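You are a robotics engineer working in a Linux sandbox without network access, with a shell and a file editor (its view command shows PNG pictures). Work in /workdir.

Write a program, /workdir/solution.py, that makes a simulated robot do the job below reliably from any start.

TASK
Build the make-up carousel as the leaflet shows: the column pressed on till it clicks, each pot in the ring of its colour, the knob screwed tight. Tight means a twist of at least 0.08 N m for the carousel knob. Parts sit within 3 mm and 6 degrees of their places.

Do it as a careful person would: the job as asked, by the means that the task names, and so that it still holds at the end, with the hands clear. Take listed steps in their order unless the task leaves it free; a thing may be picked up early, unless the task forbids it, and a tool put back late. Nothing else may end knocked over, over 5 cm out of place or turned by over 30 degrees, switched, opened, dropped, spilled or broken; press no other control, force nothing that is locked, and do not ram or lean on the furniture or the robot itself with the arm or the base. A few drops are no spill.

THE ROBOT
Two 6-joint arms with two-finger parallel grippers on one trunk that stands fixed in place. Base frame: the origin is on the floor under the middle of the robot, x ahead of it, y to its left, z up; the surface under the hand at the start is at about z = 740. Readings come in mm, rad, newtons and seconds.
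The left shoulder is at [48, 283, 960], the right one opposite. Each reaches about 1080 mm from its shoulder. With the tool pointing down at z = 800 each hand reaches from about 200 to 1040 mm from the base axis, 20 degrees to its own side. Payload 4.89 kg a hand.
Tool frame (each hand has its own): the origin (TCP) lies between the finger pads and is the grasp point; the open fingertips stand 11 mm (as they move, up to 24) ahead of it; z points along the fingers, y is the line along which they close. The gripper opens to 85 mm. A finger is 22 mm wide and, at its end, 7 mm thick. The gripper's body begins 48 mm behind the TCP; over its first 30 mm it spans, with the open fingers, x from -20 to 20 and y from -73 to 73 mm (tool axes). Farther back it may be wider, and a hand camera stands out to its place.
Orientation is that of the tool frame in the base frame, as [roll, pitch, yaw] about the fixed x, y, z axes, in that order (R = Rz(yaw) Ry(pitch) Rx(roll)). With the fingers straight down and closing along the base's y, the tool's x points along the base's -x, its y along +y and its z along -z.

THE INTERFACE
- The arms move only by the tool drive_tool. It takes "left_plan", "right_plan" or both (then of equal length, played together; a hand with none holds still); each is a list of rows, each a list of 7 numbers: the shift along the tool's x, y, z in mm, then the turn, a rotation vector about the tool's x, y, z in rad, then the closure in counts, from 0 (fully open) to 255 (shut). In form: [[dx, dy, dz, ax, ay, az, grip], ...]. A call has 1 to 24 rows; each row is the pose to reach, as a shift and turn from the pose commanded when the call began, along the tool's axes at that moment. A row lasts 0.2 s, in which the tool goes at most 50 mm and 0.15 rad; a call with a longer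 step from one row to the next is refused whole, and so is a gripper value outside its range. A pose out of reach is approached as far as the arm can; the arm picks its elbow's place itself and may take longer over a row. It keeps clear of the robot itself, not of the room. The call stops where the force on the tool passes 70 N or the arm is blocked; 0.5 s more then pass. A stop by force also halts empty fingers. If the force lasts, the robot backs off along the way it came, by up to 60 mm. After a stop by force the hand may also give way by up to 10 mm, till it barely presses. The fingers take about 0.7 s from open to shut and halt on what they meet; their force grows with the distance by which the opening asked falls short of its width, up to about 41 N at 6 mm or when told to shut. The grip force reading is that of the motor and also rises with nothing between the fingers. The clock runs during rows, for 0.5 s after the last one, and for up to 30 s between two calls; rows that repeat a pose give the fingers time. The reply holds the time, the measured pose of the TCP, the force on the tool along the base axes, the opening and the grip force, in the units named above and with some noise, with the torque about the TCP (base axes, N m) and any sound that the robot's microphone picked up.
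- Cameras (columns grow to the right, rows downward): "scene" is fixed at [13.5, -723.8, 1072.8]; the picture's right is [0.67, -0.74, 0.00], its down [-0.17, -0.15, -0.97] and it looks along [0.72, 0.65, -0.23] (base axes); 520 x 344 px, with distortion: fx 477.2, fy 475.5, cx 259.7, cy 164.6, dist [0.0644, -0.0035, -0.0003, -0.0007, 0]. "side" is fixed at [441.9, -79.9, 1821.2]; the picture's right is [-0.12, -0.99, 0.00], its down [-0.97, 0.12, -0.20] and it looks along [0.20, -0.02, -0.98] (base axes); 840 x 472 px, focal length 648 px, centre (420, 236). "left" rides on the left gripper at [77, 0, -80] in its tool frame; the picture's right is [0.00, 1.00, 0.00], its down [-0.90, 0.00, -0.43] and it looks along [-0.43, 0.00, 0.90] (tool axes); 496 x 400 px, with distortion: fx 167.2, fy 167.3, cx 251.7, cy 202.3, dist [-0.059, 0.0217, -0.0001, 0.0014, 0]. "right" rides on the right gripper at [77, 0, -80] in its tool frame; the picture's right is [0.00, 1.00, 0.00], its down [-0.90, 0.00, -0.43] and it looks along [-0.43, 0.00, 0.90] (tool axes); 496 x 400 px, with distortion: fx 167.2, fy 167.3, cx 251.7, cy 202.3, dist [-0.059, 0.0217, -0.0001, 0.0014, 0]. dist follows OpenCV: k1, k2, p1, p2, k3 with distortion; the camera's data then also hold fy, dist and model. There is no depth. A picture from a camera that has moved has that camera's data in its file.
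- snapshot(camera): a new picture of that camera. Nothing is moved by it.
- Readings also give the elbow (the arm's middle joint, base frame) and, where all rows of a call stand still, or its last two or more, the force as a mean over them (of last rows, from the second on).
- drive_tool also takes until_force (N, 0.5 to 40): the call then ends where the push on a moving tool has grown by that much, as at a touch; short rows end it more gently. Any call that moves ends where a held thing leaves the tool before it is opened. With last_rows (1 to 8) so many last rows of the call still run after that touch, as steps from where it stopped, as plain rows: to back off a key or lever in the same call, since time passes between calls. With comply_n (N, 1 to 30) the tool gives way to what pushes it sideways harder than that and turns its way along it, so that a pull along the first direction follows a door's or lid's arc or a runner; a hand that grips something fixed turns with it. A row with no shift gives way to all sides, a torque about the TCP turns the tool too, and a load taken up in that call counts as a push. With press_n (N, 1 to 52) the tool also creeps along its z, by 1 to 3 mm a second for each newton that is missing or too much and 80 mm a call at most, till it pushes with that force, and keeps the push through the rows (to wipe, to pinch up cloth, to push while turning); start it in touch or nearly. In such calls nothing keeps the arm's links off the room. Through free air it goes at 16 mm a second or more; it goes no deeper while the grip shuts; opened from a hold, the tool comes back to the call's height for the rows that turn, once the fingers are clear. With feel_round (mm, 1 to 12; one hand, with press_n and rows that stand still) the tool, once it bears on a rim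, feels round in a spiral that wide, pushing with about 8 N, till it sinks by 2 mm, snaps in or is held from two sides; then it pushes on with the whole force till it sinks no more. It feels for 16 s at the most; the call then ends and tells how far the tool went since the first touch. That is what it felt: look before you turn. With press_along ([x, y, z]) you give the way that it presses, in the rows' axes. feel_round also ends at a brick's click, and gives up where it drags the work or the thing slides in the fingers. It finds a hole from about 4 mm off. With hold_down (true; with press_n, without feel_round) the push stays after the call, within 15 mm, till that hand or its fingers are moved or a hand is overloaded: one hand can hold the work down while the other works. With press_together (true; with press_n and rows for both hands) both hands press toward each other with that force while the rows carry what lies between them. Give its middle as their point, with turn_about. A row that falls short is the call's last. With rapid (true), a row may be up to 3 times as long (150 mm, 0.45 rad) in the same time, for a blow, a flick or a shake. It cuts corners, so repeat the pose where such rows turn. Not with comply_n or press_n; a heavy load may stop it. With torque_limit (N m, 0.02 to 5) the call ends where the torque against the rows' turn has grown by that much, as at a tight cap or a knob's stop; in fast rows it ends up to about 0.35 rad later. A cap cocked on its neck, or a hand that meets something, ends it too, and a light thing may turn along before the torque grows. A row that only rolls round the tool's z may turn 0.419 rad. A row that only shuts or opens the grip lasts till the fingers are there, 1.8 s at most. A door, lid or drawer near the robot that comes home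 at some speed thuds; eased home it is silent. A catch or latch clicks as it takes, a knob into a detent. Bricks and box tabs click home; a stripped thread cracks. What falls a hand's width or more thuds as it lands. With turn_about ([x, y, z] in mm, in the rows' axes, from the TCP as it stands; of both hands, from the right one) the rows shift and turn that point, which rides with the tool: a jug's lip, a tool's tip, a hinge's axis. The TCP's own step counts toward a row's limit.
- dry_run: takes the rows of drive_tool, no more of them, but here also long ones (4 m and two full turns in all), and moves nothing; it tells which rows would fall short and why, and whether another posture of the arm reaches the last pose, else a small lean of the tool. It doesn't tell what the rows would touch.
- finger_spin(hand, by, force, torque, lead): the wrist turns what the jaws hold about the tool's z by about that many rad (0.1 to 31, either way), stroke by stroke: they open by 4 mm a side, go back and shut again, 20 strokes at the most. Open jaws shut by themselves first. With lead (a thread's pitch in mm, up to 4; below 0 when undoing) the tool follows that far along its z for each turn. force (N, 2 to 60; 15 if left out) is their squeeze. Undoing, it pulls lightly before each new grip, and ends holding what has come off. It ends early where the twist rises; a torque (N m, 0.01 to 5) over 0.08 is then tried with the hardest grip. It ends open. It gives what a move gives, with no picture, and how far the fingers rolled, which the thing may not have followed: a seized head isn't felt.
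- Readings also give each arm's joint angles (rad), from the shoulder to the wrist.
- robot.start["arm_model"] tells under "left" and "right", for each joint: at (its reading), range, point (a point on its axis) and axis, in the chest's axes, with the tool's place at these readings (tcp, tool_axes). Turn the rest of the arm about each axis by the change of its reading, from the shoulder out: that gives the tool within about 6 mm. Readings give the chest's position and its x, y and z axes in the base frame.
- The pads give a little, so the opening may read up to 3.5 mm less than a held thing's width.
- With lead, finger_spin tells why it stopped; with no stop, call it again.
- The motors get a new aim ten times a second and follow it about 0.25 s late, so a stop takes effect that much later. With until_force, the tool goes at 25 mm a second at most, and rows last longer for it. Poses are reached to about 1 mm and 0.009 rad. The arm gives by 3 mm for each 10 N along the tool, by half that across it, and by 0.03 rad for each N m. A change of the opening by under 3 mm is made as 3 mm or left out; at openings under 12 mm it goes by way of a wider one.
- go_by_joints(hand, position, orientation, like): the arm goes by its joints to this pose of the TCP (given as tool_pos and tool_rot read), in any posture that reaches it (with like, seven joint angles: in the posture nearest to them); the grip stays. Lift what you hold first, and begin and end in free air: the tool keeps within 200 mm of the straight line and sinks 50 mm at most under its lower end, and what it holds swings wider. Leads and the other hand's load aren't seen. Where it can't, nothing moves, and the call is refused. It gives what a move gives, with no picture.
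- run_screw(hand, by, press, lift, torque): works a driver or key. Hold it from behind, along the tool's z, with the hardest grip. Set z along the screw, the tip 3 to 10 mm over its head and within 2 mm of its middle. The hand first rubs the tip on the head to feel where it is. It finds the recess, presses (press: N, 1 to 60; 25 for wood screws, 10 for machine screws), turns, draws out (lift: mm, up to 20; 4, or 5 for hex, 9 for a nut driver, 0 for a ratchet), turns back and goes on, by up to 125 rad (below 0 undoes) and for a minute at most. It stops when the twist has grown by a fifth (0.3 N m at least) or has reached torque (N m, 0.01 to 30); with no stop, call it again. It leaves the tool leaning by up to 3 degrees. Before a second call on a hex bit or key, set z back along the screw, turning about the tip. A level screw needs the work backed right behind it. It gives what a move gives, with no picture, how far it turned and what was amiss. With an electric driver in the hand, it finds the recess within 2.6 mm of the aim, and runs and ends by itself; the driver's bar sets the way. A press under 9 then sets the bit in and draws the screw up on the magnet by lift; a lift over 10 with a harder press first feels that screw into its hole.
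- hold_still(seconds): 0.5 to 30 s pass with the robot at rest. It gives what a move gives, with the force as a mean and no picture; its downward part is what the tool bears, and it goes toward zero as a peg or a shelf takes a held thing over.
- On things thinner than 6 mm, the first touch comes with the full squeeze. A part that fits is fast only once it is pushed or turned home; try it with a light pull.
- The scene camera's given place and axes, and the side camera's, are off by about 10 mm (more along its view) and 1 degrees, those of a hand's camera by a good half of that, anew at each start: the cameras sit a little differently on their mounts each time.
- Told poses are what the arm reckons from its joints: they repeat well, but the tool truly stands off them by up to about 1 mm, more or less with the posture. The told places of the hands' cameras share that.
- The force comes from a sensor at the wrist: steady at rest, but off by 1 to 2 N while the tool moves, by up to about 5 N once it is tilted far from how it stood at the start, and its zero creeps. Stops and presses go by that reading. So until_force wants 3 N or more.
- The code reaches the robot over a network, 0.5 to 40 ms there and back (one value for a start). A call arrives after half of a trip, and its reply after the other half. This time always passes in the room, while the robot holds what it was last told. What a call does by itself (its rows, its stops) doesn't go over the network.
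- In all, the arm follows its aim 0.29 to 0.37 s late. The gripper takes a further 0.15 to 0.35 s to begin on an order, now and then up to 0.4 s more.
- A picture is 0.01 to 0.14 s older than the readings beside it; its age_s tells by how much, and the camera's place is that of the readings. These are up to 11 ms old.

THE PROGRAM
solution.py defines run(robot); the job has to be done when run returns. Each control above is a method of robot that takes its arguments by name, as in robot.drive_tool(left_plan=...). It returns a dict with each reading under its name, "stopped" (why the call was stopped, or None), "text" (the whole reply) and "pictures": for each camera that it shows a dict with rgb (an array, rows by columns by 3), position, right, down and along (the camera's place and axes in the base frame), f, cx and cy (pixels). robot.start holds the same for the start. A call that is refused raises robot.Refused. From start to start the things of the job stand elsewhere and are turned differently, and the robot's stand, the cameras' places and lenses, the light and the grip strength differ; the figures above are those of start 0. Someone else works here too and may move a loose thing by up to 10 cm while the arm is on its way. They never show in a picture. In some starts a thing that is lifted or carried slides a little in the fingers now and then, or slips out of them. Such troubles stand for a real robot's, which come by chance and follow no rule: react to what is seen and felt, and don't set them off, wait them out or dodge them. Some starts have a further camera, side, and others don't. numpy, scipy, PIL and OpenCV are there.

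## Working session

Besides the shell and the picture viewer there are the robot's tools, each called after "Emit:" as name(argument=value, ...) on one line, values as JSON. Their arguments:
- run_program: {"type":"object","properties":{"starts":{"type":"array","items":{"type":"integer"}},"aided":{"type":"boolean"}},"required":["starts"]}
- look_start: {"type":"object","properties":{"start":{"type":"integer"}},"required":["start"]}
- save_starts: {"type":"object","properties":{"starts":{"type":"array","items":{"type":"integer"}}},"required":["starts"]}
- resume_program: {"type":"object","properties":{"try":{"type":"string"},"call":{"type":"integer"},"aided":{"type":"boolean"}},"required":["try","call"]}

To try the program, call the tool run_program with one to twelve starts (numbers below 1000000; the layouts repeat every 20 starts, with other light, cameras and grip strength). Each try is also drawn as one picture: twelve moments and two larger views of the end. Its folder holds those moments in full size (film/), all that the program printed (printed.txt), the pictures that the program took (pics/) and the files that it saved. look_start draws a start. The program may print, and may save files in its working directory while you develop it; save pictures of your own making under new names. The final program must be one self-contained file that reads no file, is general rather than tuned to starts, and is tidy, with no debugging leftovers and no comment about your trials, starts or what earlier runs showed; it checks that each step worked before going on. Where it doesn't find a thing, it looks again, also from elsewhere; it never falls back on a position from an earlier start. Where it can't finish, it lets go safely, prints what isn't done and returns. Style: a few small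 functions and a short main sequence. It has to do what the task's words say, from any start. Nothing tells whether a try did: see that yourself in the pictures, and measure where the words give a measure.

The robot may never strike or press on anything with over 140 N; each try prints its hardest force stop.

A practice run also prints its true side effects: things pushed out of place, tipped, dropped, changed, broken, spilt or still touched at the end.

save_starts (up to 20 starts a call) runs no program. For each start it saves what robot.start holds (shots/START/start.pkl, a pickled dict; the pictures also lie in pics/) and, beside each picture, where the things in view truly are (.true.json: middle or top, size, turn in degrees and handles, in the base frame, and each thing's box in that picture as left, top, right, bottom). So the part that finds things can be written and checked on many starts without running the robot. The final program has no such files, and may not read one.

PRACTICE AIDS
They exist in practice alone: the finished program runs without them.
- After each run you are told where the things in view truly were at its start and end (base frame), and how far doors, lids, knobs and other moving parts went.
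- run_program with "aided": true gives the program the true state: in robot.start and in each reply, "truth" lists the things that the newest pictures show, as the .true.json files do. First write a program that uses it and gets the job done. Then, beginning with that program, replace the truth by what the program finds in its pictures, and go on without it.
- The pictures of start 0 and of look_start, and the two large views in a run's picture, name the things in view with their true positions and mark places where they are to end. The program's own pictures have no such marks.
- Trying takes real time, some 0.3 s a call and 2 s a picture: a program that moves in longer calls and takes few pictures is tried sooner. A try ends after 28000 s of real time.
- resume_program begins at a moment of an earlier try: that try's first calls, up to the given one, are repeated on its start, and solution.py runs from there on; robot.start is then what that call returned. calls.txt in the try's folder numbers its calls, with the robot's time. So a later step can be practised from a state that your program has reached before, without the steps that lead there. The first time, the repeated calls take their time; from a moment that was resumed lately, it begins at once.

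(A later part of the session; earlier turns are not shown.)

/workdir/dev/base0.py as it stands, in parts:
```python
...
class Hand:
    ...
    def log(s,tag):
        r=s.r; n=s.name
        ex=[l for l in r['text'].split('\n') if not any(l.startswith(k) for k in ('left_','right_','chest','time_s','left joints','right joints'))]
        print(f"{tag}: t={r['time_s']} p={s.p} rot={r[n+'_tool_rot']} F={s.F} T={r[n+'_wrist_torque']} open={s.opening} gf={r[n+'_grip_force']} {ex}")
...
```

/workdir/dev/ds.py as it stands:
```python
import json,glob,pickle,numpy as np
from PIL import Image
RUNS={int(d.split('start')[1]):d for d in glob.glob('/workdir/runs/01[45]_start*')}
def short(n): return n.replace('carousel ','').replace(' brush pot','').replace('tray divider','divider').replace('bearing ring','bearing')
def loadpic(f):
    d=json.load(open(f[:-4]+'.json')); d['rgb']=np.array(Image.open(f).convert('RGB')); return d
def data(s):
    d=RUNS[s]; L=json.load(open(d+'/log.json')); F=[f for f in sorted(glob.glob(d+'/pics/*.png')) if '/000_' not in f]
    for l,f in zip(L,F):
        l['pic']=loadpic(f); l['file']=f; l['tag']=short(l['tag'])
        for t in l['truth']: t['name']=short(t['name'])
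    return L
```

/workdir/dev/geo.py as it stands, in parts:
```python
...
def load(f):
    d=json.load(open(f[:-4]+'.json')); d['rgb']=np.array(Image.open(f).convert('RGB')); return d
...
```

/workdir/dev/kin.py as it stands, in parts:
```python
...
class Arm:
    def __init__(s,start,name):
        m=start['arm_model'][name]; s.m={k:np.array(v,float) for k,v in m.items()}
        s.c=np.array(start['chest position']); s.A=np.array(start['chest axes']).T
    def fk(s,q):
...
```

View /workdir/va.png

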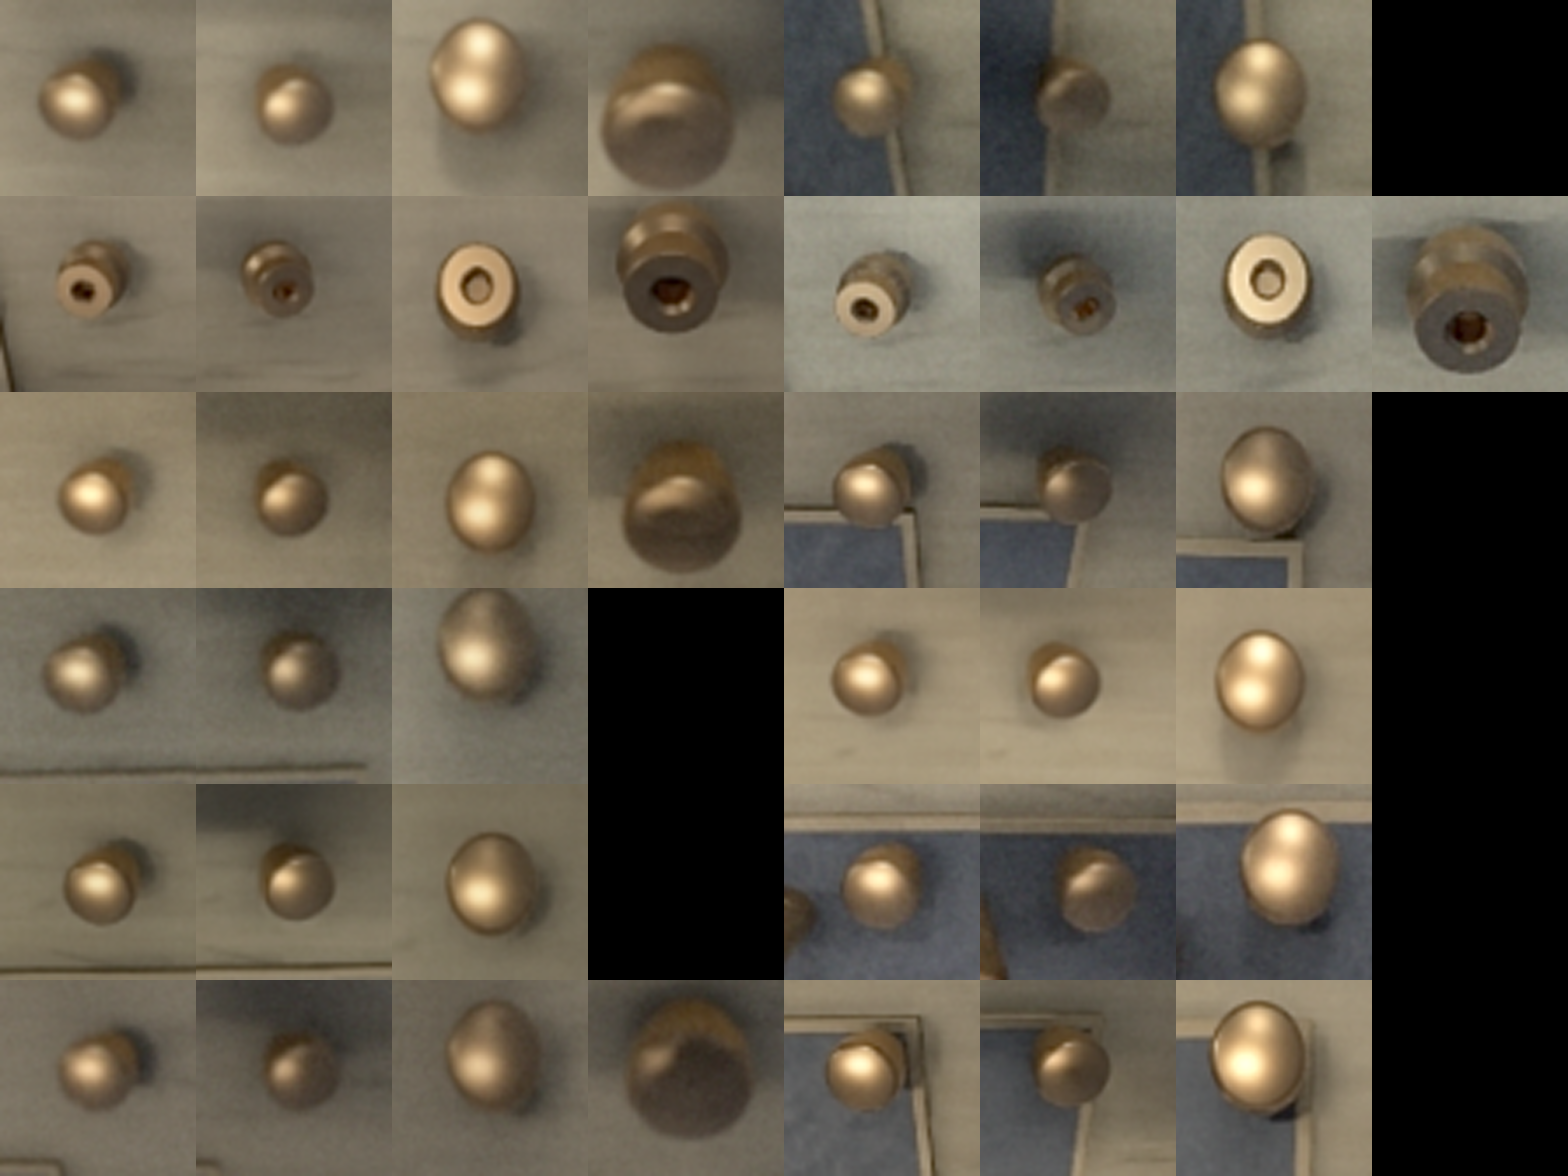

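View /workdir/vb.png

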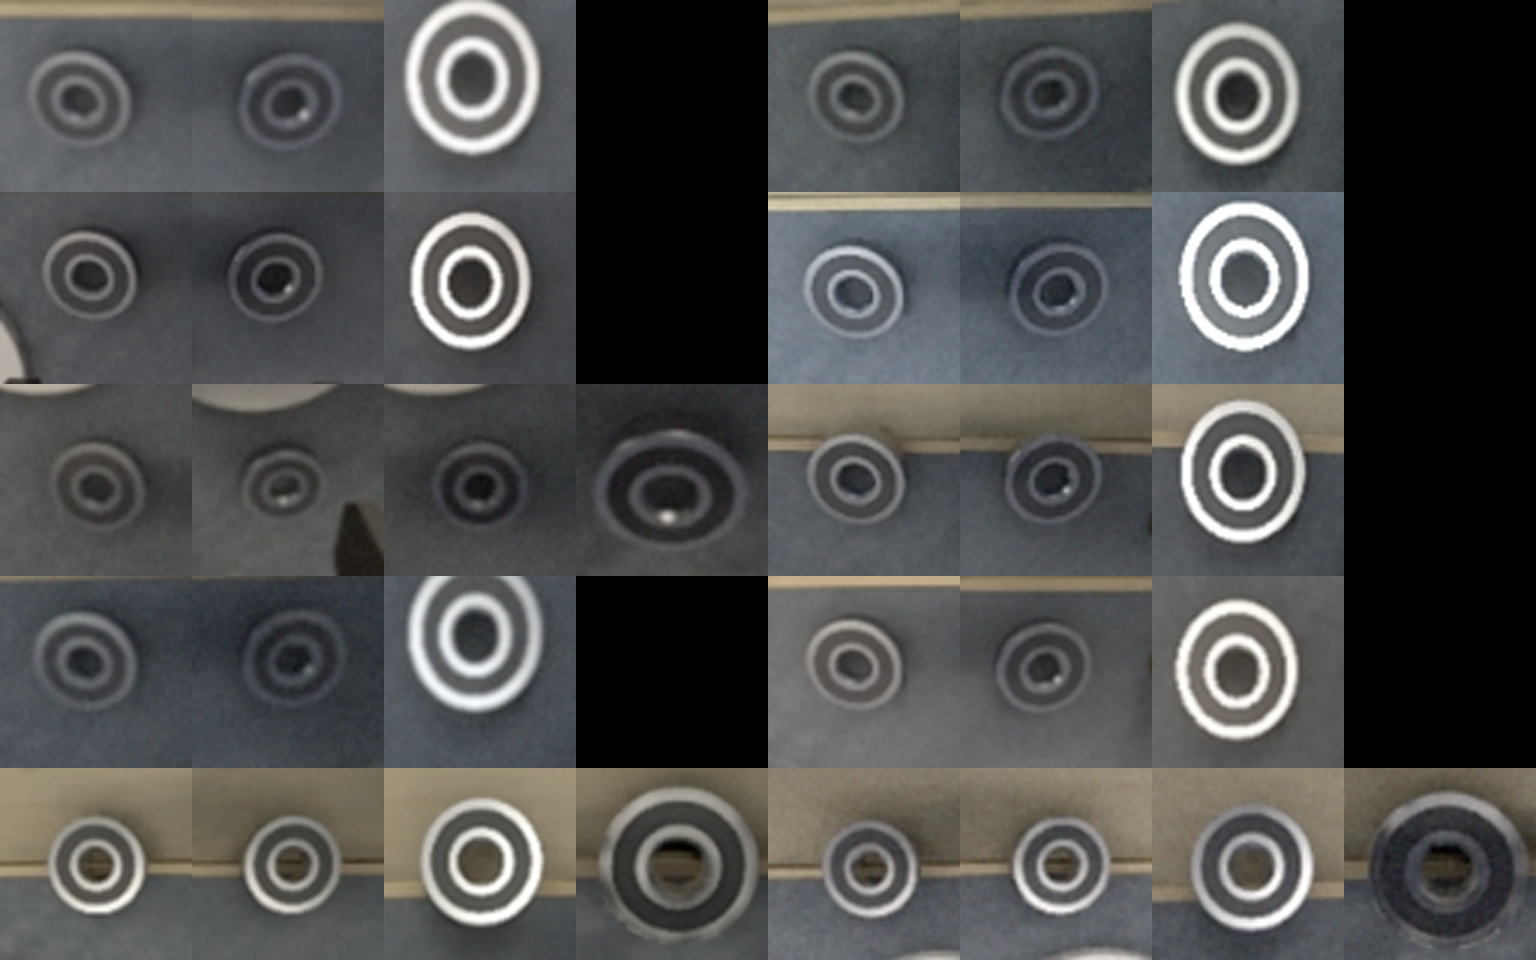

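```bash
cd /workdir; mkdir -p src; cat > src/a_head.py <<'EOF'
"""Build the make-up carousel with two arms, guided by the hand cameras and by touch.

Lengths are in mm, angles in rad, forces in N. A pose is a 4 x 4 matrix in the base frame.
A part's own frame has its origin in the middle of its underside and z along its axis.
"""
import itertools

import cv2
import numpy as np
from scipy.optimize import least_squares
from scipy.spatial.transform import Rotation

TABLE = 740.0
UP = np.array([0.0, 0.0, 1.0])


class Trouble(Exception):
    """A step that cannot be finished."""


# ---------------------------------------------------------------- poses

def pose(position=(0, 0, 0), turn=(0, 0, 0)):
    matrix = np.eye(4)
    matrix[:3, :3] = Rotation.from_rotvec(turn).as_matrix()
    matrix[:3, 3] = position
    return matrix


def apply(matrix, points):
    return np.asarray(points, float) @ matrix[:3, :3].T + matrix[:3, 3]


def relative(frame, other):
    return np.linalg.solve(frame, other)


def turn_of(matrix):
    return Rotation.from_matrix(matrix[:3, :3]).as_rotvec()


def shifted(matrix, shift):
    return pose(shift) @ matrix


def downward(position, yaw=0.0, tilt=0.0):
    """Tool pose with the fingers down; a negative tilt brings the camera lower."""
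    return pose(position, yaw * UP) @ pose(turn=(0, np.pi + tilt, 0))


def lean_of(matrix):
    return np.arccos(np.clip(matrix[2, 2], -1, 1))


def heading(angle):
    return np.stack([np.cos(angle), np.sin(angle), np.zeros_like(angle)], -1)


def unit(vectors):
    return vectors / (np.linalg.norm(vectors, axis=-1, keepdims=True) + 1e-9)


def apart(a, b):
    return np.linalg.norm((np.asarray(a)[..., :2] - np.asarray(b)[..., :2]), axis=-1)

EOF
cat > src/b_shapes.py <<'EOF'

# ---------------------------------------------------------------- shapes of the parts

class Turned:
    """A round body, given by closed (radius, height) profiles that run anticlockwise."""

    def __init__(self, *profiles):
        self.profiles = [np.array(profile, float) for profile in profiles]
        self.radius, self.height = np.vstack(self.profiles).max(0)
        self.middle = self.height / 2 * UP
        self.spacing = max(2.0, self.radius / 16)
        self.section = np.zeros((700, 250), np.uint8)
        for profile in self.profiles:
            corners = np.round(2 * profile + [0, 10]).astype(np.int32)
            cv2.fillPoly(self.section, [corners], 1)
        self.section = cv2.erode(self.section, np.ones((3, 3), np.uint8))

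    def hides(self, points, eye):
        """Which of the points this body covers from the eye, all in its own frame."""
        steps = np.arange(1.5, 230, 1.5)[:, None]
        rays = points[:, None] + unit(eye - points)[:, None] * steps
        rows = np.clip(2 * rays[..., 2] + 10.5, 0, 699).astype(int)
        columns = np.clip(2 * np.hypot(rays[..., 0], rays[..., 1]) + 0.5, 0, 249).astype(int)
        return self.section[rows, columns].any(1)

    def outline(self, eye):
        """Points on the edges and silhouettes that the eye sees, and their tangents."""
        points, tangents = [], []
        for profile in self.profiles:
            for before, corner, after in zip(np.roll(profile, 1, 0), profile, np.roll(profile, -1, 0)):
                for piece in (self.rim(before, corner, after, eye), self.flank(corner, after, eye)):
                    points.append(piece[0])
                    tangents.append(piece[1])
        points, tangents = np.vstack(points), np.vstack(tangents)
        seen = ~self.hides(points, eye)
        return points[seen], tangents[seen]

    def rim(self, before, corner, after, eye):
        count = int(2 * np.pi * corner[0] / self.spacing)
        out = heading(np.arange(count) * 2 * np.pi / max(count, 1))
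        points = corner[0] * out + corner[1] * UP
        sides = unit(np.array([corner - before, after - corner]))
        faced = [((dz * out - dr * UP) * (eye - points)).sum(1) > 0 for dr, dz in sides]
        sharp = sides[0] @ sides[1] < 0.5
        keep = (faced[0] | faced[1] if sharp else faced[0] ^ faced[1]) & (np.linalg.det(sides) > 0)
        return points[keep], np.cross(UP, out[keep])

    def flank(self, corner, after, eye):
        dr, dz = after - corner
        cosine = (corner[0] + dr / dz * (eye[2] - corner[1])) / np.hypot(*eye[:2]) if dz > 0 else 1
        if abs(cosine) >= 1:
            return np.zeros((2, 0, 3))
        out = heading(np.arctan2(eye[1], eye[0]) + np.arccos(cosine) * np.array([-1, 1]))
        along = dr * out + dz * UP
        seen = np.linalg.norm(np.cross(along[0], unit(eye)))
        count = int(seen / self.spacing + 0.5)
        shares = (np.arange(count)[:, None, None] + 0.5) / max(count, 1)
        points = corner[0] * out + corner[1] * UP + shares * along
        return points.reshape(-1, 3), np.tile(unit(along), (count, 1))


class Plate:
    """A flat part that stands on edge, with its length along x."""

    def __init__(self, length, thickness, height):
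        self.half = np.array([length, thickness, height]) / 2
        self.radius, self.height, self.middle = length / 2, height, height / 2 * UP

    def hides(self, points, eye):
        rays = eye - points + 1e-9
        ends = (np.array([-1, 1])[:, None, None] * self.half + self.middle - points) / rays
        return ends.max(0).min(1) > np.maximum(ends.min(0).max(1), 0.01)

    def outline(self, eye):
        points, tangents = [], []
        for axis, a, b in itertools.product(range(3), (-1, 1), (-1, 1)):
            normals, along = np.roll([0, a, b], axis), np.eye(3)[axis]
            centre = self.middle + normals * self.half
            if (normals * (eye - centre)).max() > 0:
                seen = np.linalg.norm(np.cross(along * self.half, unit(eye - centre)))
                shares = np.linspace(-0.9, 0.9, max(2, int(seen)))
                points += [centre + share * along * self.half for share in shares]
                tangents += [along] * len(shares)
        return np.array(points), np.array(tangents)


def cup(radius, height, wall=3):
    return [(0, 0), (radius, 0), (radius, height), (radius - wall, height), (radius - wall, wall), (0, wall)]


SHAPES = {
    "foot": Turned([(0, 0), (68, 0), (68, 10), (8, 16), (8, 52), (0, 52)]),
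    "bearing": Turned([(8.5, 0), (12.5, 0), (12.5, 1), (21, 1), (21, 0), (25, 0),
                       (25, 14), (21, 14), (21, 13), (12.5, 13), (12.5, 14), (8.5, 14)]),
    "large tray": Turned([(8.5, 0), (90, 0), (90, 24), (87, 24), (87, 4), (16, 4), (16, 34), (7, 34),
                          (7, 46), (0, 46), (0, 23), (8.5, 23)]),
    "divider": Plate(62, 4, 46),
    "column": Turned([(7, 0), (14, 0), (14, 74), (7, 74), (7, 124), (4, 124), (4, 138), (0, 138), (0, 13), (7, 13)]),
    "small tray": Turned([(7.5, 0), (78, 0), (78, 14), (75, 14), (75, 4), (13, 4), (13, 50), (7.5, 50)]),
    "yellow": Turned(cup(21, 40)),
    "purple": Turned(cup(17, 48)),
    "teal": Turned(cup(25, 34)),
    "knob": Turned([(4.5, 0), (12, 0), (12, 14), (16, 17), (16, 25), (15, 28.5), (12, 30.3), (0, 31), (0, 14), (4.5, 14)]),
}

EOF
cat > src/c_view.py <<'EOF'

# ---------------------------------------------------------------- pictures

def fingertip(opening):
    """How far the fingertips stand ahead of the TCP at this opening."""
    return np.sqrt(57.15 ** 2 - (opening / 2 - 5.5) ** 2) - 32.6


class View:
    """A hand camera's picture. The mount is that camera's offset from its told place."""

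    def __init__(self, picture, mount, tool, opening):
        self.told = pose(picture["position"])
        axes = np.transpose([picture["right"], picture["down"], picture["along"]])
        self.told[:3, :3] = Rotation.from_matrix(axes).as_matrix()
        self.mount, self.tool, self.rgb = mount, tool, picture["rgb"]
        self.focal = np.array([picture["f"], picture.get("fy", picture["f"])])
        self.centre = np.array([picture["cx"], picture["cy"]])
        self.distortion = picture.get("dist", [0] * 5)
        self.image = cv2.GaussianBlur(np.log(self.rgb.astype(np.float32) + 20), (0, 0), 0.7)
        self.grain = grain(self.image)
        self.open = self.past_gripper(opening)

    def camera(self):
        return self.told @ pose(self.mount[:3], self.mount[3:] / 100)

    def project(self, points):
        local = apply(np.linalg.inv(self.camera()), points)
        x, y = np.moveaxis(local[..., :2] / np.maximum(local[..., 2:], 1), -1, 0).clip(-3, 3)
        k1, k2, p1, p2, k3 = self.distortion
        r2 = np.minimum(x * x + y * y, 4.5)
        radial = 1 + r2 * (k1 + r2 * (k2 + r2 * k3))
        return np.stack([x * radial + 2 * p1 * x * y + p2 * (r2 + 2 * x * x),
                         y * radial + 2 * p2 * x * y + p1 * (r2 + 2 * y * y)], -1) * self.focal + self.centre

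    def past_gripper(self, opening):
        """Mask of the pixels that the gripper leaves free."""
        gap, tip = opening / 2, fingertip(opening)
        finger = [(11, gap, tip), (11, gap + 8, tip), (12, gap, tip - 38), (13, gap + 16, tip - 38)]
        links = finger[2:] + [(20, gap + 24, tip - 42), (20, gap, tip - 44), (20, 8, -60), (20, 73, -48), (20, 73, -78)]
        palm = [(22, 0, -48), (22, 45, -48), (38, 0, -78), (38, 45, -78)]
        covered = np.zeros(self.image.shape[:2], np.uint8)
        for block, side in itertools.product((finger, links, palm), (-1, 1)):
            corners = np.vstack([np.multiply(block, (face, side, 1)) for face in (-1, 1)])
            cv2.fillConvexPoly(covered, cv2.convexHull(self.project(apply(self.tool, corners)).astype(np.int32)), 1)
        covered[[0, -1]] = covered[:, [0, -1]] = 1
        return 1 - cv2.dilate(covered, np.ones((7, 7), np.uint8)).astype(np.float32)

    def trace(self, shape, place, blockers=()):
        """The visible outline of a shape: its points, their pixels and the normals there."""
        eye = self.camera()[:3, 3]
        points, tangents = shape.outline(apply(np.linalg.inv(place), eye))
        pixels = self.project(apply(place, points))
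        normals = unit(self.project(apply(place, points + 0.1 * tangents)) - pixels)[:, ::-1] * [1, -1]
        keep = sample(self.open, pixels) > 0.99
        for other, at in blockers:
            keep &= ~other.hides(apply(relative(at, place), points), apply(np.linalg.inv(at), eye))
        return points[keep], pixels[keep], normals[keep]

    def edges_near(self, pixels, normals, span):
        """For each pixel, the offset along its normal to the likeliest edge and how clear that is."""
        offsets = np.arange(-span - 1, span + 1.1, 0.5)
        profile = sample(self.image, pixels[:, None] + normals[:, None] * offsets[:, None], cv2.INTER_CUBIC)
        slope = np.linalg.norm(profile[:, 2:] - profile[:, :-2], axis=2)
        before, here, after = slope[:, :-2], slope[:, 1:-1], slope[:, 2:]
        peak = (here >= before) & (here > after)
        offsets = offsets[2:-2] + 0.25 * (before - after) / np.minimum(before - 2 * here + after, -1e-6)
        best = np.arange(len(pixels)), np.argmax(peak * here / (1 + (offsets / span) ** 2), 1)
        strength = peak[best] * here[best]
        return offsets[best] * peak[best], strength / (strength + 0.05)

    def agreement(self, pixels, normals):
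        """From -1 to 1: how well the picture's edges at these pixels run across these normals."""
        x, y = normals[..., 0], normals[..., 1]
        return (sample(self.grain, pixels) * np.stack([x * x - y * y, 2 * x * y], -1)).sum(-1)


def sample(image, pixels, method=cv2.INTER_LINEAR):
    flat = np.asarray(pixels, np.float32).reshape(-1, 2)
    padded = np.resize(flat, (len(flat) // 1000 + 1, 1000, 2))
    values = cv2.remap(image, padded, None, method).reshape(-1, *image.shape[2:])
    return values[:len(flat)].reshape(np.shape(pixels)[:-1] + image.shape[2:])


def grain(image):
    """Edge direction at each pixel as a doubled-angle vector, of length 1 on clear edges."""
    gx, gy = (cv2.Sobel(image, cv2.CV_32F, dx, 1 - dx, scale=1 / 8) for dx in (1, 0))
    energy = (gx * gx + gy * gy).sum(2)
    noise = 6 * np.median(energy[energy > 0])
    return np.dstack([(gx * gx - gy * gy).sum(2), 2 * (gx * gy).sum(2)]) / (energy + noise)[..., None]


# ---------------------------------------------------------------- fitting shapes to pictures

def slide(shape, place, views, span, blockers=()):
    """Shift a shape sideways to where its outline best agrees with the pictures."""
    steps = np.arange(-span, span + 0.1, max(1.0, span / 12))
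    shifts = np.array([(x, y, 0) for x in steps for y in steps])
    total = np.zeros(len(shifts))
    for view in views:
        points, pixels, normals = view.trace(shape, place, blockers)
        points = apply(place, points)
        rates = np.array([view.project(points + axis) - pixels for axis in np.eye(3)[:2]])
        total += (view.agreement(pixels + np.tensordot(shifts[:, :2], rates, 1), normals) - 0.3).sum(1)
    return shifted(place, shifts[total.argmax()]), total.max()


def refine(shape, place, views, doubt, blockers=(), axes=np.eye(4), spans=(4, 3, 2, 1.5), mount=None):
    """Pull a shape's outline onto the edges in the pictures.

    The doubt says how far it may be off along and about the given axes. With a mount,
    that camera offset is fitted too.
    """
    pivot = axes.copy()
    pivot[:3, 3] = apply(place, shape.middle)
    local = relative(pivot, place)
    doubt = np.r_[doubt, [] if mount is None else [10, 10, 10, 2, 2, 2]]
    values = np.r_[np.zeros(6), [] if mount is None else mount] / doubt

    def placed(values):
        change = values * doubt
        if mount is not None:
            mount[:] = change[6:]
        return pivot @ pose(change[:3], change[3:6]) @ local

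    def misfit(values):
        at = placed(values)
        return np.concatenate([values * 0.5] + [weights * ((view.project(apply(at, points)) - targets) * normals).sum(1)
                                                for view, points, targets, normals, weights in matches])

    for span in spans:
        matches = []
        for view in views:
            points, pixels, normals = view.trace(shape, placed(values), blockers)
            offsets, weights = view.edges_near(pixels, normals, span)
            matches.append((view, points, pixels + offsets[:, None] * normals, normals, weights))
        values = least_squares(misfit, values, loss="soft_l1", f_scale=0.3, max_nfev=8).x
    return placed(values)


def support(shape, place, views, blockers=()):
    """For every visible point of the outline, from 0 to 1: whether the pictures show an edge there."""
    found = []
    for view in views:
        _, pixels, normals = view.trace(shape, place, blockers)
        offsets, weights = view.edges_near(pixels, normals, 1.5)
        found.append((weights > 0) * view.agreement(pixels, normals).clip(0) * np.exp(-(offsets / 1.2) ** 2))
    return np.concatenate(found)

EOF
cat > dev/lab.py <<'EOF'
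import sys,glob,time
sys.path.insert(0,'/workdir/dev')
from ds import *
for _f in sorted(glob.glob('/workdir/src/[a-y]_*.py')): exec(compile(open(_f).read(),_f,'exec'))
np.set_printoptions(precision=2,suppress=True,linewidth=200)
def toolof(l):
    T=np.eye(4); T[:3,:3]=l['R']; T[:3,3]=l['p']; return T
def mkview(l,mounts): return View(l['pic'],mounts[l['hand']],toolof(l),l['opening'])
def overlay(view,items,half=None,sc=4,blockers=(),centre=None):
    P=[view.trace(s,p,blockers)[1] for s,p in items]
    if centre is None: centre=view.project(apply(items[0][1],items[0][0].middle))
    c=np.round(centre).astype(int)
    if half is None: half=40
    im=cv2.getRectSubPix(np.ascontiguousarray(view.rgb),(2*half+1,2*half+1),(float(np.clip(c[0],0,495)),float(np.clip(c[1],0,399))))
    c=np.clip(c,0,[495,399])
    im=cv2.resize((255*(im/255.)**0.65).astype(np.uint8),None,fx=sc,fy=sc,interpolation=cv2.INTER_CUBIC)
    for pix in P:
        for u in (pix-c+half+0.5)*sc-0.5: cv2.circle(im,(int(round(u[0])),int(round(u[1]))),1,(255,0,0),-1)
    return im
def sheet(ims,cols,out):
    h=max(i.shape[0] for i in ims); w=max(i.shape[1] for i in ims)
    W=np.zeros((h*((len(ims)+cols-1)//cols),w*cols,3),np.uint8)
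    for k,i in enumerate(ims): W[k//cols*h:k//cols*h+i.shape[0],k%cols*w:k%cols*w+i.shape[1]]=i
    Image.fromarray(W).save(out)
def truepose(t):
    c=np.array(t['centre']); return pose(c-[0,0,t['size'][2]/2],np.radians(t['yaw'])*UP)
EOF
cat > dev/t_cal.py <<'EOF'
exec(open('/workdir/dev/lab.py').read())
M={}
for s in sorted(RUNS):
    L=data(s); mounts={'left':np.zeros(6),'right':np.zeros(6)}
    for h in mounts:
        t0=time.time()
        ls=[l for l in L if l['tag']=='cal' and l['hand']==h]; vs=[mkview(l,mounts) for l in ls]
        T=truepose([t for t in ls[0]['truth'] if t['name']=='foot'][0])
        P=refine(SHAPES['foot'],T,vs,[20,20,5,.05,.05,1e-3],spans=(14,12,8,5,3,2,1.5),mount=mounts[h])
        print(s,h,mounts[h],P[:3,3]-T[:3,3],np.degrees(P[:2,2]),[round(float(support(SHAPES['foot'],P,[v]).mean()),2) for v in vs],round(time.time()-t0,1))
        if s==1 and h=='left': sheet([overlay(v,[(SHAPES['foot'],P)],70,3) for v in vs]+[np.uint8(vs[0].rgb*(0.5+0.5*vs[0].open[...,None])+60*(1-vs[0].open[...,None])*[1,0,0])],3,'v.png')
    M[s]=mounts
pickle.dump(M,open('dev/data/mounts.pkl','wb'))
EOF
python dev/t_cal.py
```

```text
1 left [ 2.81 -3.69 10.3  -0.41  0.72 -1.43] [-0.77  1.   -0.07] [-0.42 -0.35] [0.93, 0.87, 0.74, 0.9, 0.88] 0.4
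1 right [ -2.12   3.06 -12.73   0.16   0.73   0.96] [-0.98  0.51 -1.2 ] [ 0.12 -0.04] [0.96, 0.92, 0.77, 0.94, 0.94] 0.4
2 left [ 0.32 -2.43 -4.94  0.02 -0.71 -0.97] [ 1.03 -1.2  -1.82] [-0.11  0.29] [0.88, 0.85, 0.72, 0.71, 0.84] 0.4
2 right [ 0.63  5.17  1.31  0.77 -0.46  1.38] [ 0.75 -0.79 -0.92] [0.29 0.2 ] [0.91, 0.9, 0.77, 0.92, 0.89] 0.3
3 left [ 2.01  7.02 -0.9   0.82  0.62  0.27] [-0.2  -1.   -0.86] [-0.02 -0.  ] [0.91, 0.9, 0.78, 0.9, 0.88] 0.4
3 right [ 6.18 -4.22  9.15  0.22 -0.39  1.63] [-1.5  -0.41 -0.63] [-0.1   0.03] [0.92, 0.88, 0.76, 0.91, 0.92] 0.3
4 left [-1.15  2.11 -2.26  0.57  0.95  0.57] [-0.91 -0.94 -1.39] [0.15 0.21] [0.89, 0.89, 0.76, 0.9, 0.91] 0.3
4 right [ 5.16  4.92  8.91 -0.01  0.49 -1.26] [ 0.05 -0.54 -0.99] [-0.13 -0.07] [0.83, 0.82, 0.72, 0.85, 0.86] 0.4
5 left [-1.07  8.81 11.03  1.42  0.1   0.63] [-0.11 -1.1  -0.76] [ 0.11 -0.14] [0.87, 0.82, 0.72, 0.84, 0.85] 0.3
5 right [2.21 3.47 5.91 0.96 0.04 1.61] [-0.51 -0.5  -0.96] [ 0.14 -0.4 ] [0.83, 0.81, 0.72, 0.84, 0.84] 0.3
6 left [ 2.75  6.2  -1.99  2.37 -0.22  1.12] [-0.59  0.15 -1.56] [ 0.03 -0.33] [0.91, 0.86, 0.73, 0.89, 0.88] 0.3
6 right [ 1.69 -0.92 12.78  0.79 -0.79  0.49] [0.28 0.2  0.01] [-0.06 -0.13] [0.94, 0.94, 0.77, 0.92, 0.93] 0.3
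7 left [ 1.23  4.95 -8.44  0.08  1.49 -0.94] [ 0.48 -0.49 -0.61] [-0.16 -0.18] [0.92, 0.89, 0.76, 0.92, 0.89] 0.3
7 right [-6.98  4.89 -6.62  1.64  0.32  1.49] [-0.12 -0.45 -0.69] [ 0.49 -0.14] [0.92, 0.89, 0.77, 0.93, 0.91] 0.4
8 left [  3.08   6.45 -10.43   0.01   0.3    0.18] [-0.68 -0.15 -0.38] [-0.09 -0.41] [0.95, 0.95, 0.78, 0.92, 0.91] 0.3
8 right [-0.71 -0.97 -4.51  0.06  1.24  1.51] [-0.71  0.55 -0.42] [ 0.07 -0.32] [0.91, 0.89, 0.73, 0.9, 0.89] 0.3
11 left [-2.18  0.84 -4.81  0.69  0.05  0.84] [-0.74  0.22 -0.09] [-0.05 -0.09] [0.95, 0.91, 0.77, 0.92, 0.92] 0.3
11 right [ 4.21  4.28 16.09  1.    0.2   0.96] [-0.82 -0.56 -0.88] [0.24 0.04] [0.95, 0.93, 0.78, 0.94, 0.92] 0.3
13 left [-3.17  0.83  3.97  0.8   1.2   0.86] [-0.23 -0.52 -0.61] [-0.03 -0.31] [0.91, 0.88, 0.77, 0.93, 0.89] 0.3
13 right [ 4.18  9.09  3.88  0.39  0.6  -0.98] [ 0.39  0.09 -0.25] [ 0.14 -0.07] [0.9, 0.87, 0.76, 0.91, 0.88] 0.3
16 left [-2.12  0.78  5.61  0.9  -0.6  -1.19] [ 0.42  0.6  -0.72] [-0.27  0.22] [0.91, 0.9, 0.74, 0.76, 0.91] 0.3
16 right [-0.89 -1.58 -5.53  0.18 -0.94  0.73] [-0.29  0.85 -0.49] [-0.06 -0.19] [0.94, 0.93, 0.73, 0.93, 0.94] 0.3
17 left [-0.86  4.31  3.13  0.25 -0.54 -0.29] [ 0.48 -0.06  0.73] [-0.18 -0.15] [0.89, 0.9, 0.72, 0.84, 0.85] 0.3
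17 right [ 1.37  0.18  1.96 -0.03 -0.65  1.01] [-0.09  0.15 -0.4 ] [-0.   -0.11] [0.93, 0.91, 0.72, 0.91, 0.92] 0.3
```

View /workdir/v.png

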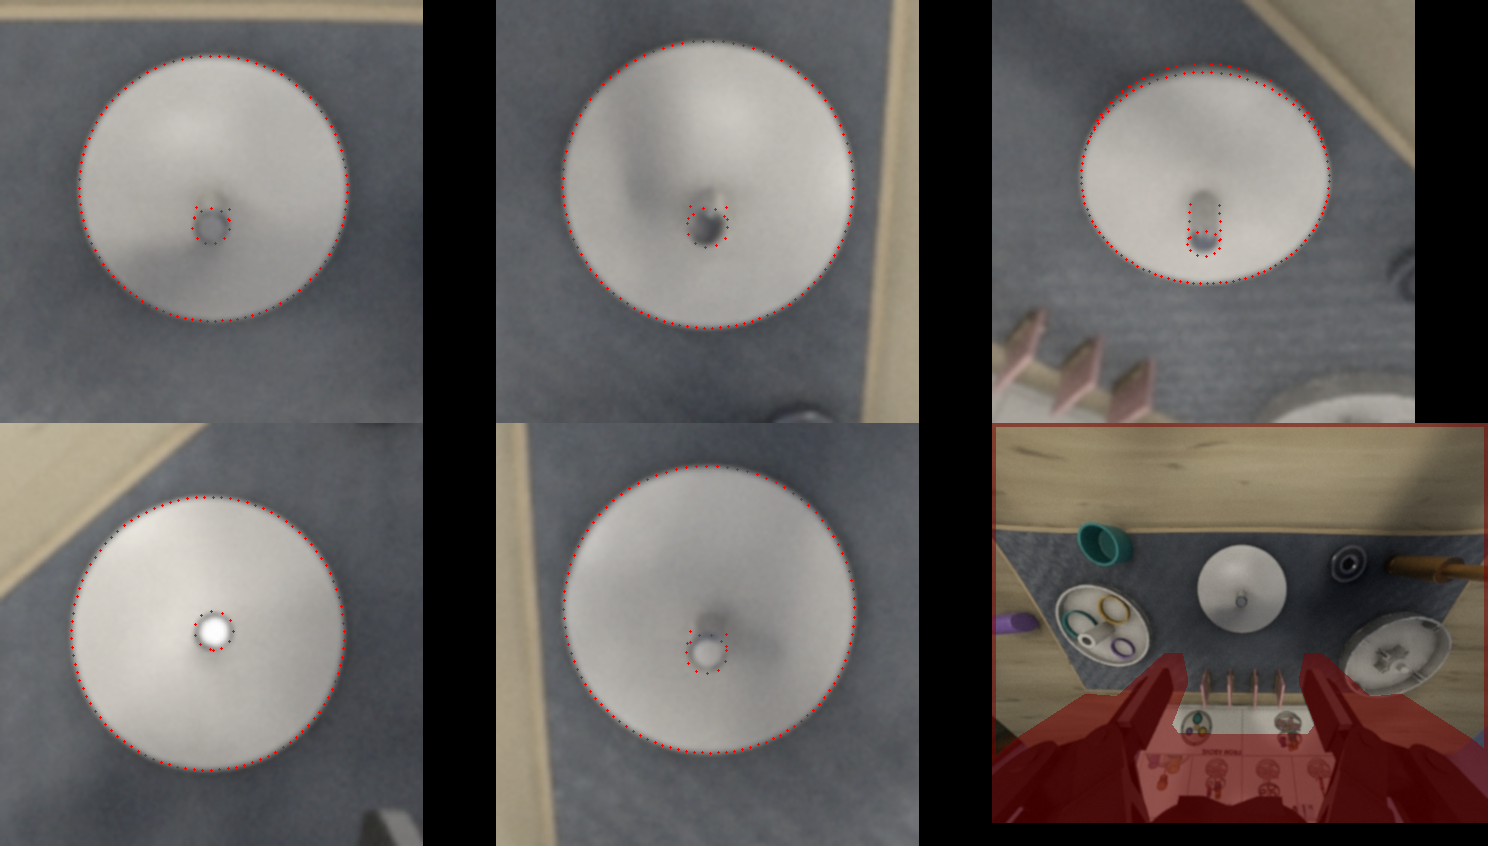

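```bash
cd /workdir; python - <<'EOF'
import re
s=open('src/c_view.py').read()
s=s.replace('''        self.image = cv2.GaussianBlur(np.log(self.rgb.astype(np.float32) + 20), (0, 0), 0.7)
        self.grain = grain(self.image)''','''        self.image = cv2.GaussianBlur(self.rgb.astype(np.float32), (0, 0), 0.7)
        self.grain = grain(np.log(self.image + 20))''')
s=s.replace('''        strength = peak[best] * here[best]
''','''        strength = peak[best] * here[best] / (profile.mean((1, 2)) + 20)
''')
s=s.replace("palm = [(22, 0, -48), (22, 45, -48), (38, 0, -78), (38, 45, -78)]","palm = [(18, 0, -50), (18, 45, -50), (34, 0, -78), (34, 45, -78)]")
s=s.replace("(20, gap + 24, tip - 42), (20, gap, tip - 44), (20, 8, -60), (20, 73, -48), (20, 73, -78)]","(20, gap + 22, tip - 42), (20, gap, tip - 44), (20, 8, -70), (20, gap + 30, -55), (20, 73, -78)]")
open('src/c_view.py','w').write(s)
s=open('src/b_shapes.py').read()
s=s.replace("(8, 16), (8, 52), (0, 52)","(8, 16), (8, 49), (6, 52), (0, 52)")
open('src/b_shapes.py','w').write(s)
EOF
python dev/t_cal.py
cat > dev/t_fit.py <<'EOF'
exec(open('/workdir/dev/lab.py').read())
M=pickle.load(open('dev/data/mounts.pkl','rb'))
names=sys.argv[1].split(','); show=list(map(int,sys.argv[2].split(','))); ims=[]
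for name in names:
  sh=SHAPES[name]
  for s in sorted(RUNS):
    ls=[l for l in data(s) if l['tag']==name][:4]
    if name=='divider': ls=ls[:4]
    tt=[t for t in ls[-1]['truth'] if t['name']==name]
    t=min(tt,key=lambda t:apart(t['centre'],ls[-1]['p']))
    if t['tilt']: continue
    ls=[l for l in ls if any(u['centre']==t['centre'] for u in l['truth'])]
    vs=[mkview(l,M[s]) for l in ls]
    T=truepose(t); t0=time.time()
    P=refine(sh,T,vs,[20,20,5,.1,.1,.1 if name=='divider' else 1e-3],spans=(3,2,1.5))
    print(name,s,ls[0]['hand'],apply(P,sh.middle)-apply(T,sh.middle),np.degrees(P[:2,2]),[round(float(support(sh,P,[v]).mean()),2) for v in vs],round(time.time()-t0,1))
    if s in show:
        half=int(max(sh.radius*1.25,sh.height*.7)+8); ims+=[overlay(v,[(sh,P)],half,390/(2*half+1)) for v in vs]+[np.zeros((9,9,3))]*(4-len(vs))
sheet(ims,4,'v.png')
EOF
python dev/t_fit.py "large tray,small tray,teal,purple" 6
```

```text
1 left [ 2.93 -3.39  9.13 -0.37  0.64 -1.25] [-0.66  1.03 -0.37] [-0.13 -0.08] [0.93, 0.93, 0.78, 0.92, 0.9] 0.3
1 right [ -2.02   1.72 -13.92  -0.37   0.59   1.47] [-0.95  0.49 -1.03] [ 0.3  -0.13] [0.96, 0.93, 0.79, 0.94, 0.94] 0.4
2 left [ 0.89 -2.74 -6.09 -0.15 -0.92 -0.95] [ 0.97 -1.21 -1.84] [0.27 0.35] [0.91, 0.91, 0.75, 0.71, 0.89] 0.3
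2 right [ 0.59  4.76  0.21  0.53 -0.41  1.25] [ 0.7  -0.77 -0.7 ] [0.39 0.4 ] [0.91, 0.94, 0.79, 0.93, 0.92] 0.3
3 left [ 2.03  7.87 -1.18  1.13  0.6   0.31] [-0.11 -0.96 -1.12] [0.4  0.36] [0.92, 0.93, 0.8, 0.9, 0.91] 0.3
3 right [ 6.45 -4.87  7.64 -0.15 -0.48  1.69] [-1.48 -0.44 -0.31] [-0.04 -0.01] [0.94, 0.9, 0.79, 0.93, 0.94] 0.3
4 left [-0.72  0.11 -3.37 -0.22  0.82  0.42] [-0.92 -0.93 -1.1 ] [0.09 0.24] [0.9, 0.92, 0.77, 0.91, 0.92] 0.3
4 right [ 5.68  3.85  7.19 -0.55  0.34 -1.42] [ 0.02 -0.52 -0.51] [0.05 0.11] [0.85, 0.85, 0.76, 0.87, 0.9] 0.3
5 left [-1.4   8.05  9.45  1.    0.22  0.65] [-0.16 -1.09 -0.82] [ 0.32 -0.13] [0.88, 0.89, 0.75, 0.87, 0.89] 0.3
5 right [1.93 2.52 4.46 0.51 0.29 1.01] [-0.57 -0.42 -0.99] [ 0.15 -0.13] [0.85, 0.88, 0.74, 0.86, 0.88] 0.3
6 left [ 3.45  4.8  -3.56  1.79 -0.47  1.12] [-0.5   0.13 -1.67] [ 0.02 -0.17] [0.93, 0.92, 0.77, 0.92, 0.93] 0.3
6 right [ 2.06 -2.01 11.5   0.29 -1.01  0.88] [0.32 0.19 0.1 ] [ 0.11 -0.22] [0.94, 0.94, 0.8, 0.93, 0.95] 0.3
7 left [ 0.89  4.36 -9.45 -0.2   1.52 -0.54] [ 0.4  -0.46 -0.59] [ 0.1  -0.07] [0.93, 0.92, 0.77, 0.93, 0.92] 0.3
7 right [-6.76  3.55 -7.86  1.07  0.31  1.18] [-0.17 -0.46 -0.28] [0.35 0.02] [0.94, 0.92, 0.79, 0.94, 0.94] 0.4
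8 left [  1.84   6.68 -11.41   0.01   0.79  -0.05] [-0.6  -0.09 -0.25] [ 0.5  -0.13] [0.95, 0.97, 0.83, 0.95, 0.93] 0.4
8 right [-0.67 -1.84 -6.   -0.35  1.21  1.58] [-0.66  0.56 -0.27] [ 0.31 -0.33] [0.92, 0.9, 0.76, 0.91, 0.93] 0.3
11 left [-1.97  0.08 -5.48  0.43 -0.08  1.02] [-0.66  0.2  -0.45] [0.18 0.02] [0.95, 0.95, 0.78, 0.93, 0.95] 0.3
11 right [ 4.79  2.79 15.02  0.36  0.04  0.69] [-0.77 -0.56 -0.65] [0.25 0.03] [0.95, 0.94, 0.81, 0.94, 0.94] 0.3
13 left [-2.81 -0.02  2.77  0.38  1.07  0.82] [-0.27 -0.52 -0.15] [-0.09 -0.13] [0.92, 0.93, 0.77, 0.94, 0.93] 0.3
13 right [ 4.45  8.1   2.85 -0.06  0.6  -1.37] [0.36 0.11 0.12] [-0.01  0.1 ] [0.91, 0.91, 0.78, 0.94, 0.92] 0.3
16 left [-2.26  0.11  4.97  0.66 -0.58 -1.09] [ 0.55  0.57 -0.9 ] [0.04 0.25] [0.93, 0.94, 0.78, 0.5, 0.95] 0.3
16 right [-0.7  -2.73 -7.12 -0.34 -1.    0.69] [-0.25  0.87 -0.09] [-0.01 -0.03] [0.95, 0.95, 0.77, 0.95, 0.95] 0.4
17 left [-0.6   2.69  2.52 -0.26 -0.72  0.02] [ 0.49 -0.09 -0.4 ] [-0.15 -0.15] [0.91, 0.92, 0.76, 0.91, 0.9] 0.3
17 right [ 1.62 -1.55  0.4  -0.76 -0.82  1.44] [-0.11  0.17 -0.21] [ 0.03 -0.21] [0.94, 0.92, 0.77, 0.91, 0.94] 0.3
large tray 1 left [ 0.15  1.38 -0.92] [-0.41 -0.04] [0.65] 0.0
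large tray 2 left [ 1.39 -0.76 -0.83] [0.03 0.11] [0.56, 0.59, 0.66, 0.6] 0.1
large tray 3 left [ 0.87 -0.81 -0.23] [0.47 0.  ] [0.68, 0.67, 0.68, 0.56] 0.1
large tray 4 left [-0.57 -0.8  -0.21] [0.31 0.24] [0.62, 0.68, 0.72, 0.66] 0.1
large tray 5 left [ 0.39 -0.96  0.02] [ 0.   -0.17] [0.55, 0.55, 0.59, 0.61] 0.1
large tray 6 left [-0.62  0.2  -1.2 ] [-0.34 -0.11] [0.55, 0.59, 0.6, 0.62] 0.1
large tray 7 left [ 0.21 -0.5   0.66] [-0.04 -0.21] [0.64, 0.67, 0.71, 0.75] 0.1
large tray 8 left [-0.19 -0.38  0.04] [-0.31 -0.6 ] [0.68, 0.73, 0.79, 0.76] 0.1
large tray 11 left [-0.28  0.23  0.04] [ 0.37 -0.08] [0.64, 0.68, 0.74, 0.7] 0.1
large tray 13 left [-0.43 -1.83  0.82] [-0.  -0.3] [0.76] 0.0
large tray 16 left [ 0.1   0.52 -0.05] [-0.    0.05] [0.64, 0.64, 0.69, 0.61] 0.1
large tray 17 left [ 0.24 -0.4  -0.15] [-0.63 -0.1 ] [0.56, 0.56, 0.62, 0.59] 0.1
small tray 1 right [-0.57  0.83 -0.22] [0.02 0.04] [0.64, 0.7, 0.62, 0.83] 0.1
small tray 2 right [ 1.13 -0.56  0.7 ] [0.72 0.08] [0.69, 0.69, 0.73, 0.7] 0.1
small tray 3 right [-1.08  0.78  0.26] [0.25 0.21] [0.56, 0.63, 0.72, 0.84] 0.1
small tray 4 right [-0.46 -0.93  0.17] [-0.11  0.15] [0.56, 0.55, 0.58, 0.71] 0.1
small tray 5 right [-0.06 -0.72  0.12] [-0.31 -0.94] [0.47, 0.49, 0.47, 0.57] 0.1
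small tray 6 right [0.39 0.16 0.58] [ 0.06 -0.09] [0.55, 0.69, 0.44, 0.84] 0.1
small tray 7 right [ 0.2  -0.34  1.21] [ 0.82 -0.  ] [0.62, 0.72, 0.59, 0.81] 0.1
small tray 8 right [0.   0.03 0.05] [ 0.02 -0.21] [0.56, 0.58, 0.36, 0.81] 0.1
small tray 11 right [-0.9   0.01  0.26] [-0.04  0.05] [0.56, 0.67, 0.45, 0.87] 0.1
small tray 13 right [0.45 0.14 1.56] [0.34 0.05] [0.71, 0.76, 0.81, 0.8] 0.1
small tray 16 right [-0.62  0.36  0.39] [-0.24 -0.04] [0.71, 0.67, 0.82, 0.79] 0.1
small tray 17 right [ 0.2  -0.17  0.17] [-0.07 -0.14] [0.67, 0.63, 0.6, 0.81] 0.1
teal 1 right [-0.6   0.38 -0.33] [1.01 0.05] [0.55, 0.76, 0.52, 0.75] 0.1
teal 2 right [ 0.27 -0.72  1.33] [2.63 1.24] [0.66, 0.74, 0.87, 0.58] 0.1
teal 4 right [-0.45 -1.07  0.5 ] [ 0.87 -0.7 ] [0.58, 0.54, 0.62, 0.64] 0.1
teal 5 right [-0.2  -1.04 -1.39] [ 0.62 -0.35] [0.36, 0.52, 0.31, 0.6] 0.1
teal 7 right [ 0.9  -0.36  0.55] [1.72 0.41] [0.6, 0.75, 0.44, 0.7] 0.1
teal 8 right [ 0.15 -0.14 -1.04] [0.47 0.21] [0.5, 0.55, 0.39, 0.65] 0.1
teal 11 right [-0.4  -0.33 -0.32] [-0.07  0.37] [0.4, 0.68, 0.34, 0.71] 0.1
teal 13 right [0.18 0.17 1.91] [0.5  0.01] [0.66, 0.74, 0.76, 0.74] 0.1
teal 16 right [-0.01  0.69  0.8 ] [-0.25 -0.03] [0.69, 0.77, 0.91, 0.78] 0.1
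purple 2 right [ 0.47 -0.74  1.28] [1.08 0.47] [0.66, 0.71, 0.74, 0.67] 0.1
purple 3 right [-1.47  0.35  0.33] [0.47 0.48] [0.41, 0.65, 0.67, 0.7] 0.1
purple 4 right [-0.45 -0.64  0.53] [ 1.35 -1.16] [0.36, 0.54, 0.52, 0.47] 0.1
purple 5 right [ 0.06 -0.33 -0.87] [1.37 0.12] [0.31, 0.49, 0.31, 0.55] 0.1
purple 7 right [ 0.54 -0.09  1.76] [1.13 0.53] [0.48, 0.72, 0.43, 0.7] 0.1
purple 8 right [-0.94 -0.33 -0.55] [ 3.23 -0.05] [0.51, 0.53, 0.39, 0.54] 0.1
purple 11 right [-1.03 -0.11  0.37] [0.22 0.45] [0.42, 0.57, 0.51, 0.72] 0.1
purple 13 right [0.34 0.36 2.1 ] [0.2  0.03] [0.49, 0.76, 0.75, 0.68] 0.1
purple 16 right [0.01 0.45 1.  ] [-0.02  0.05] [0.56, 0.63, 0.73, 0.69] 0.1
purple 17 right [-0.14  0.13  0.47] [-0.14  0.57] [0.53, 0.65, 0.5, 0.72] 0.1
```

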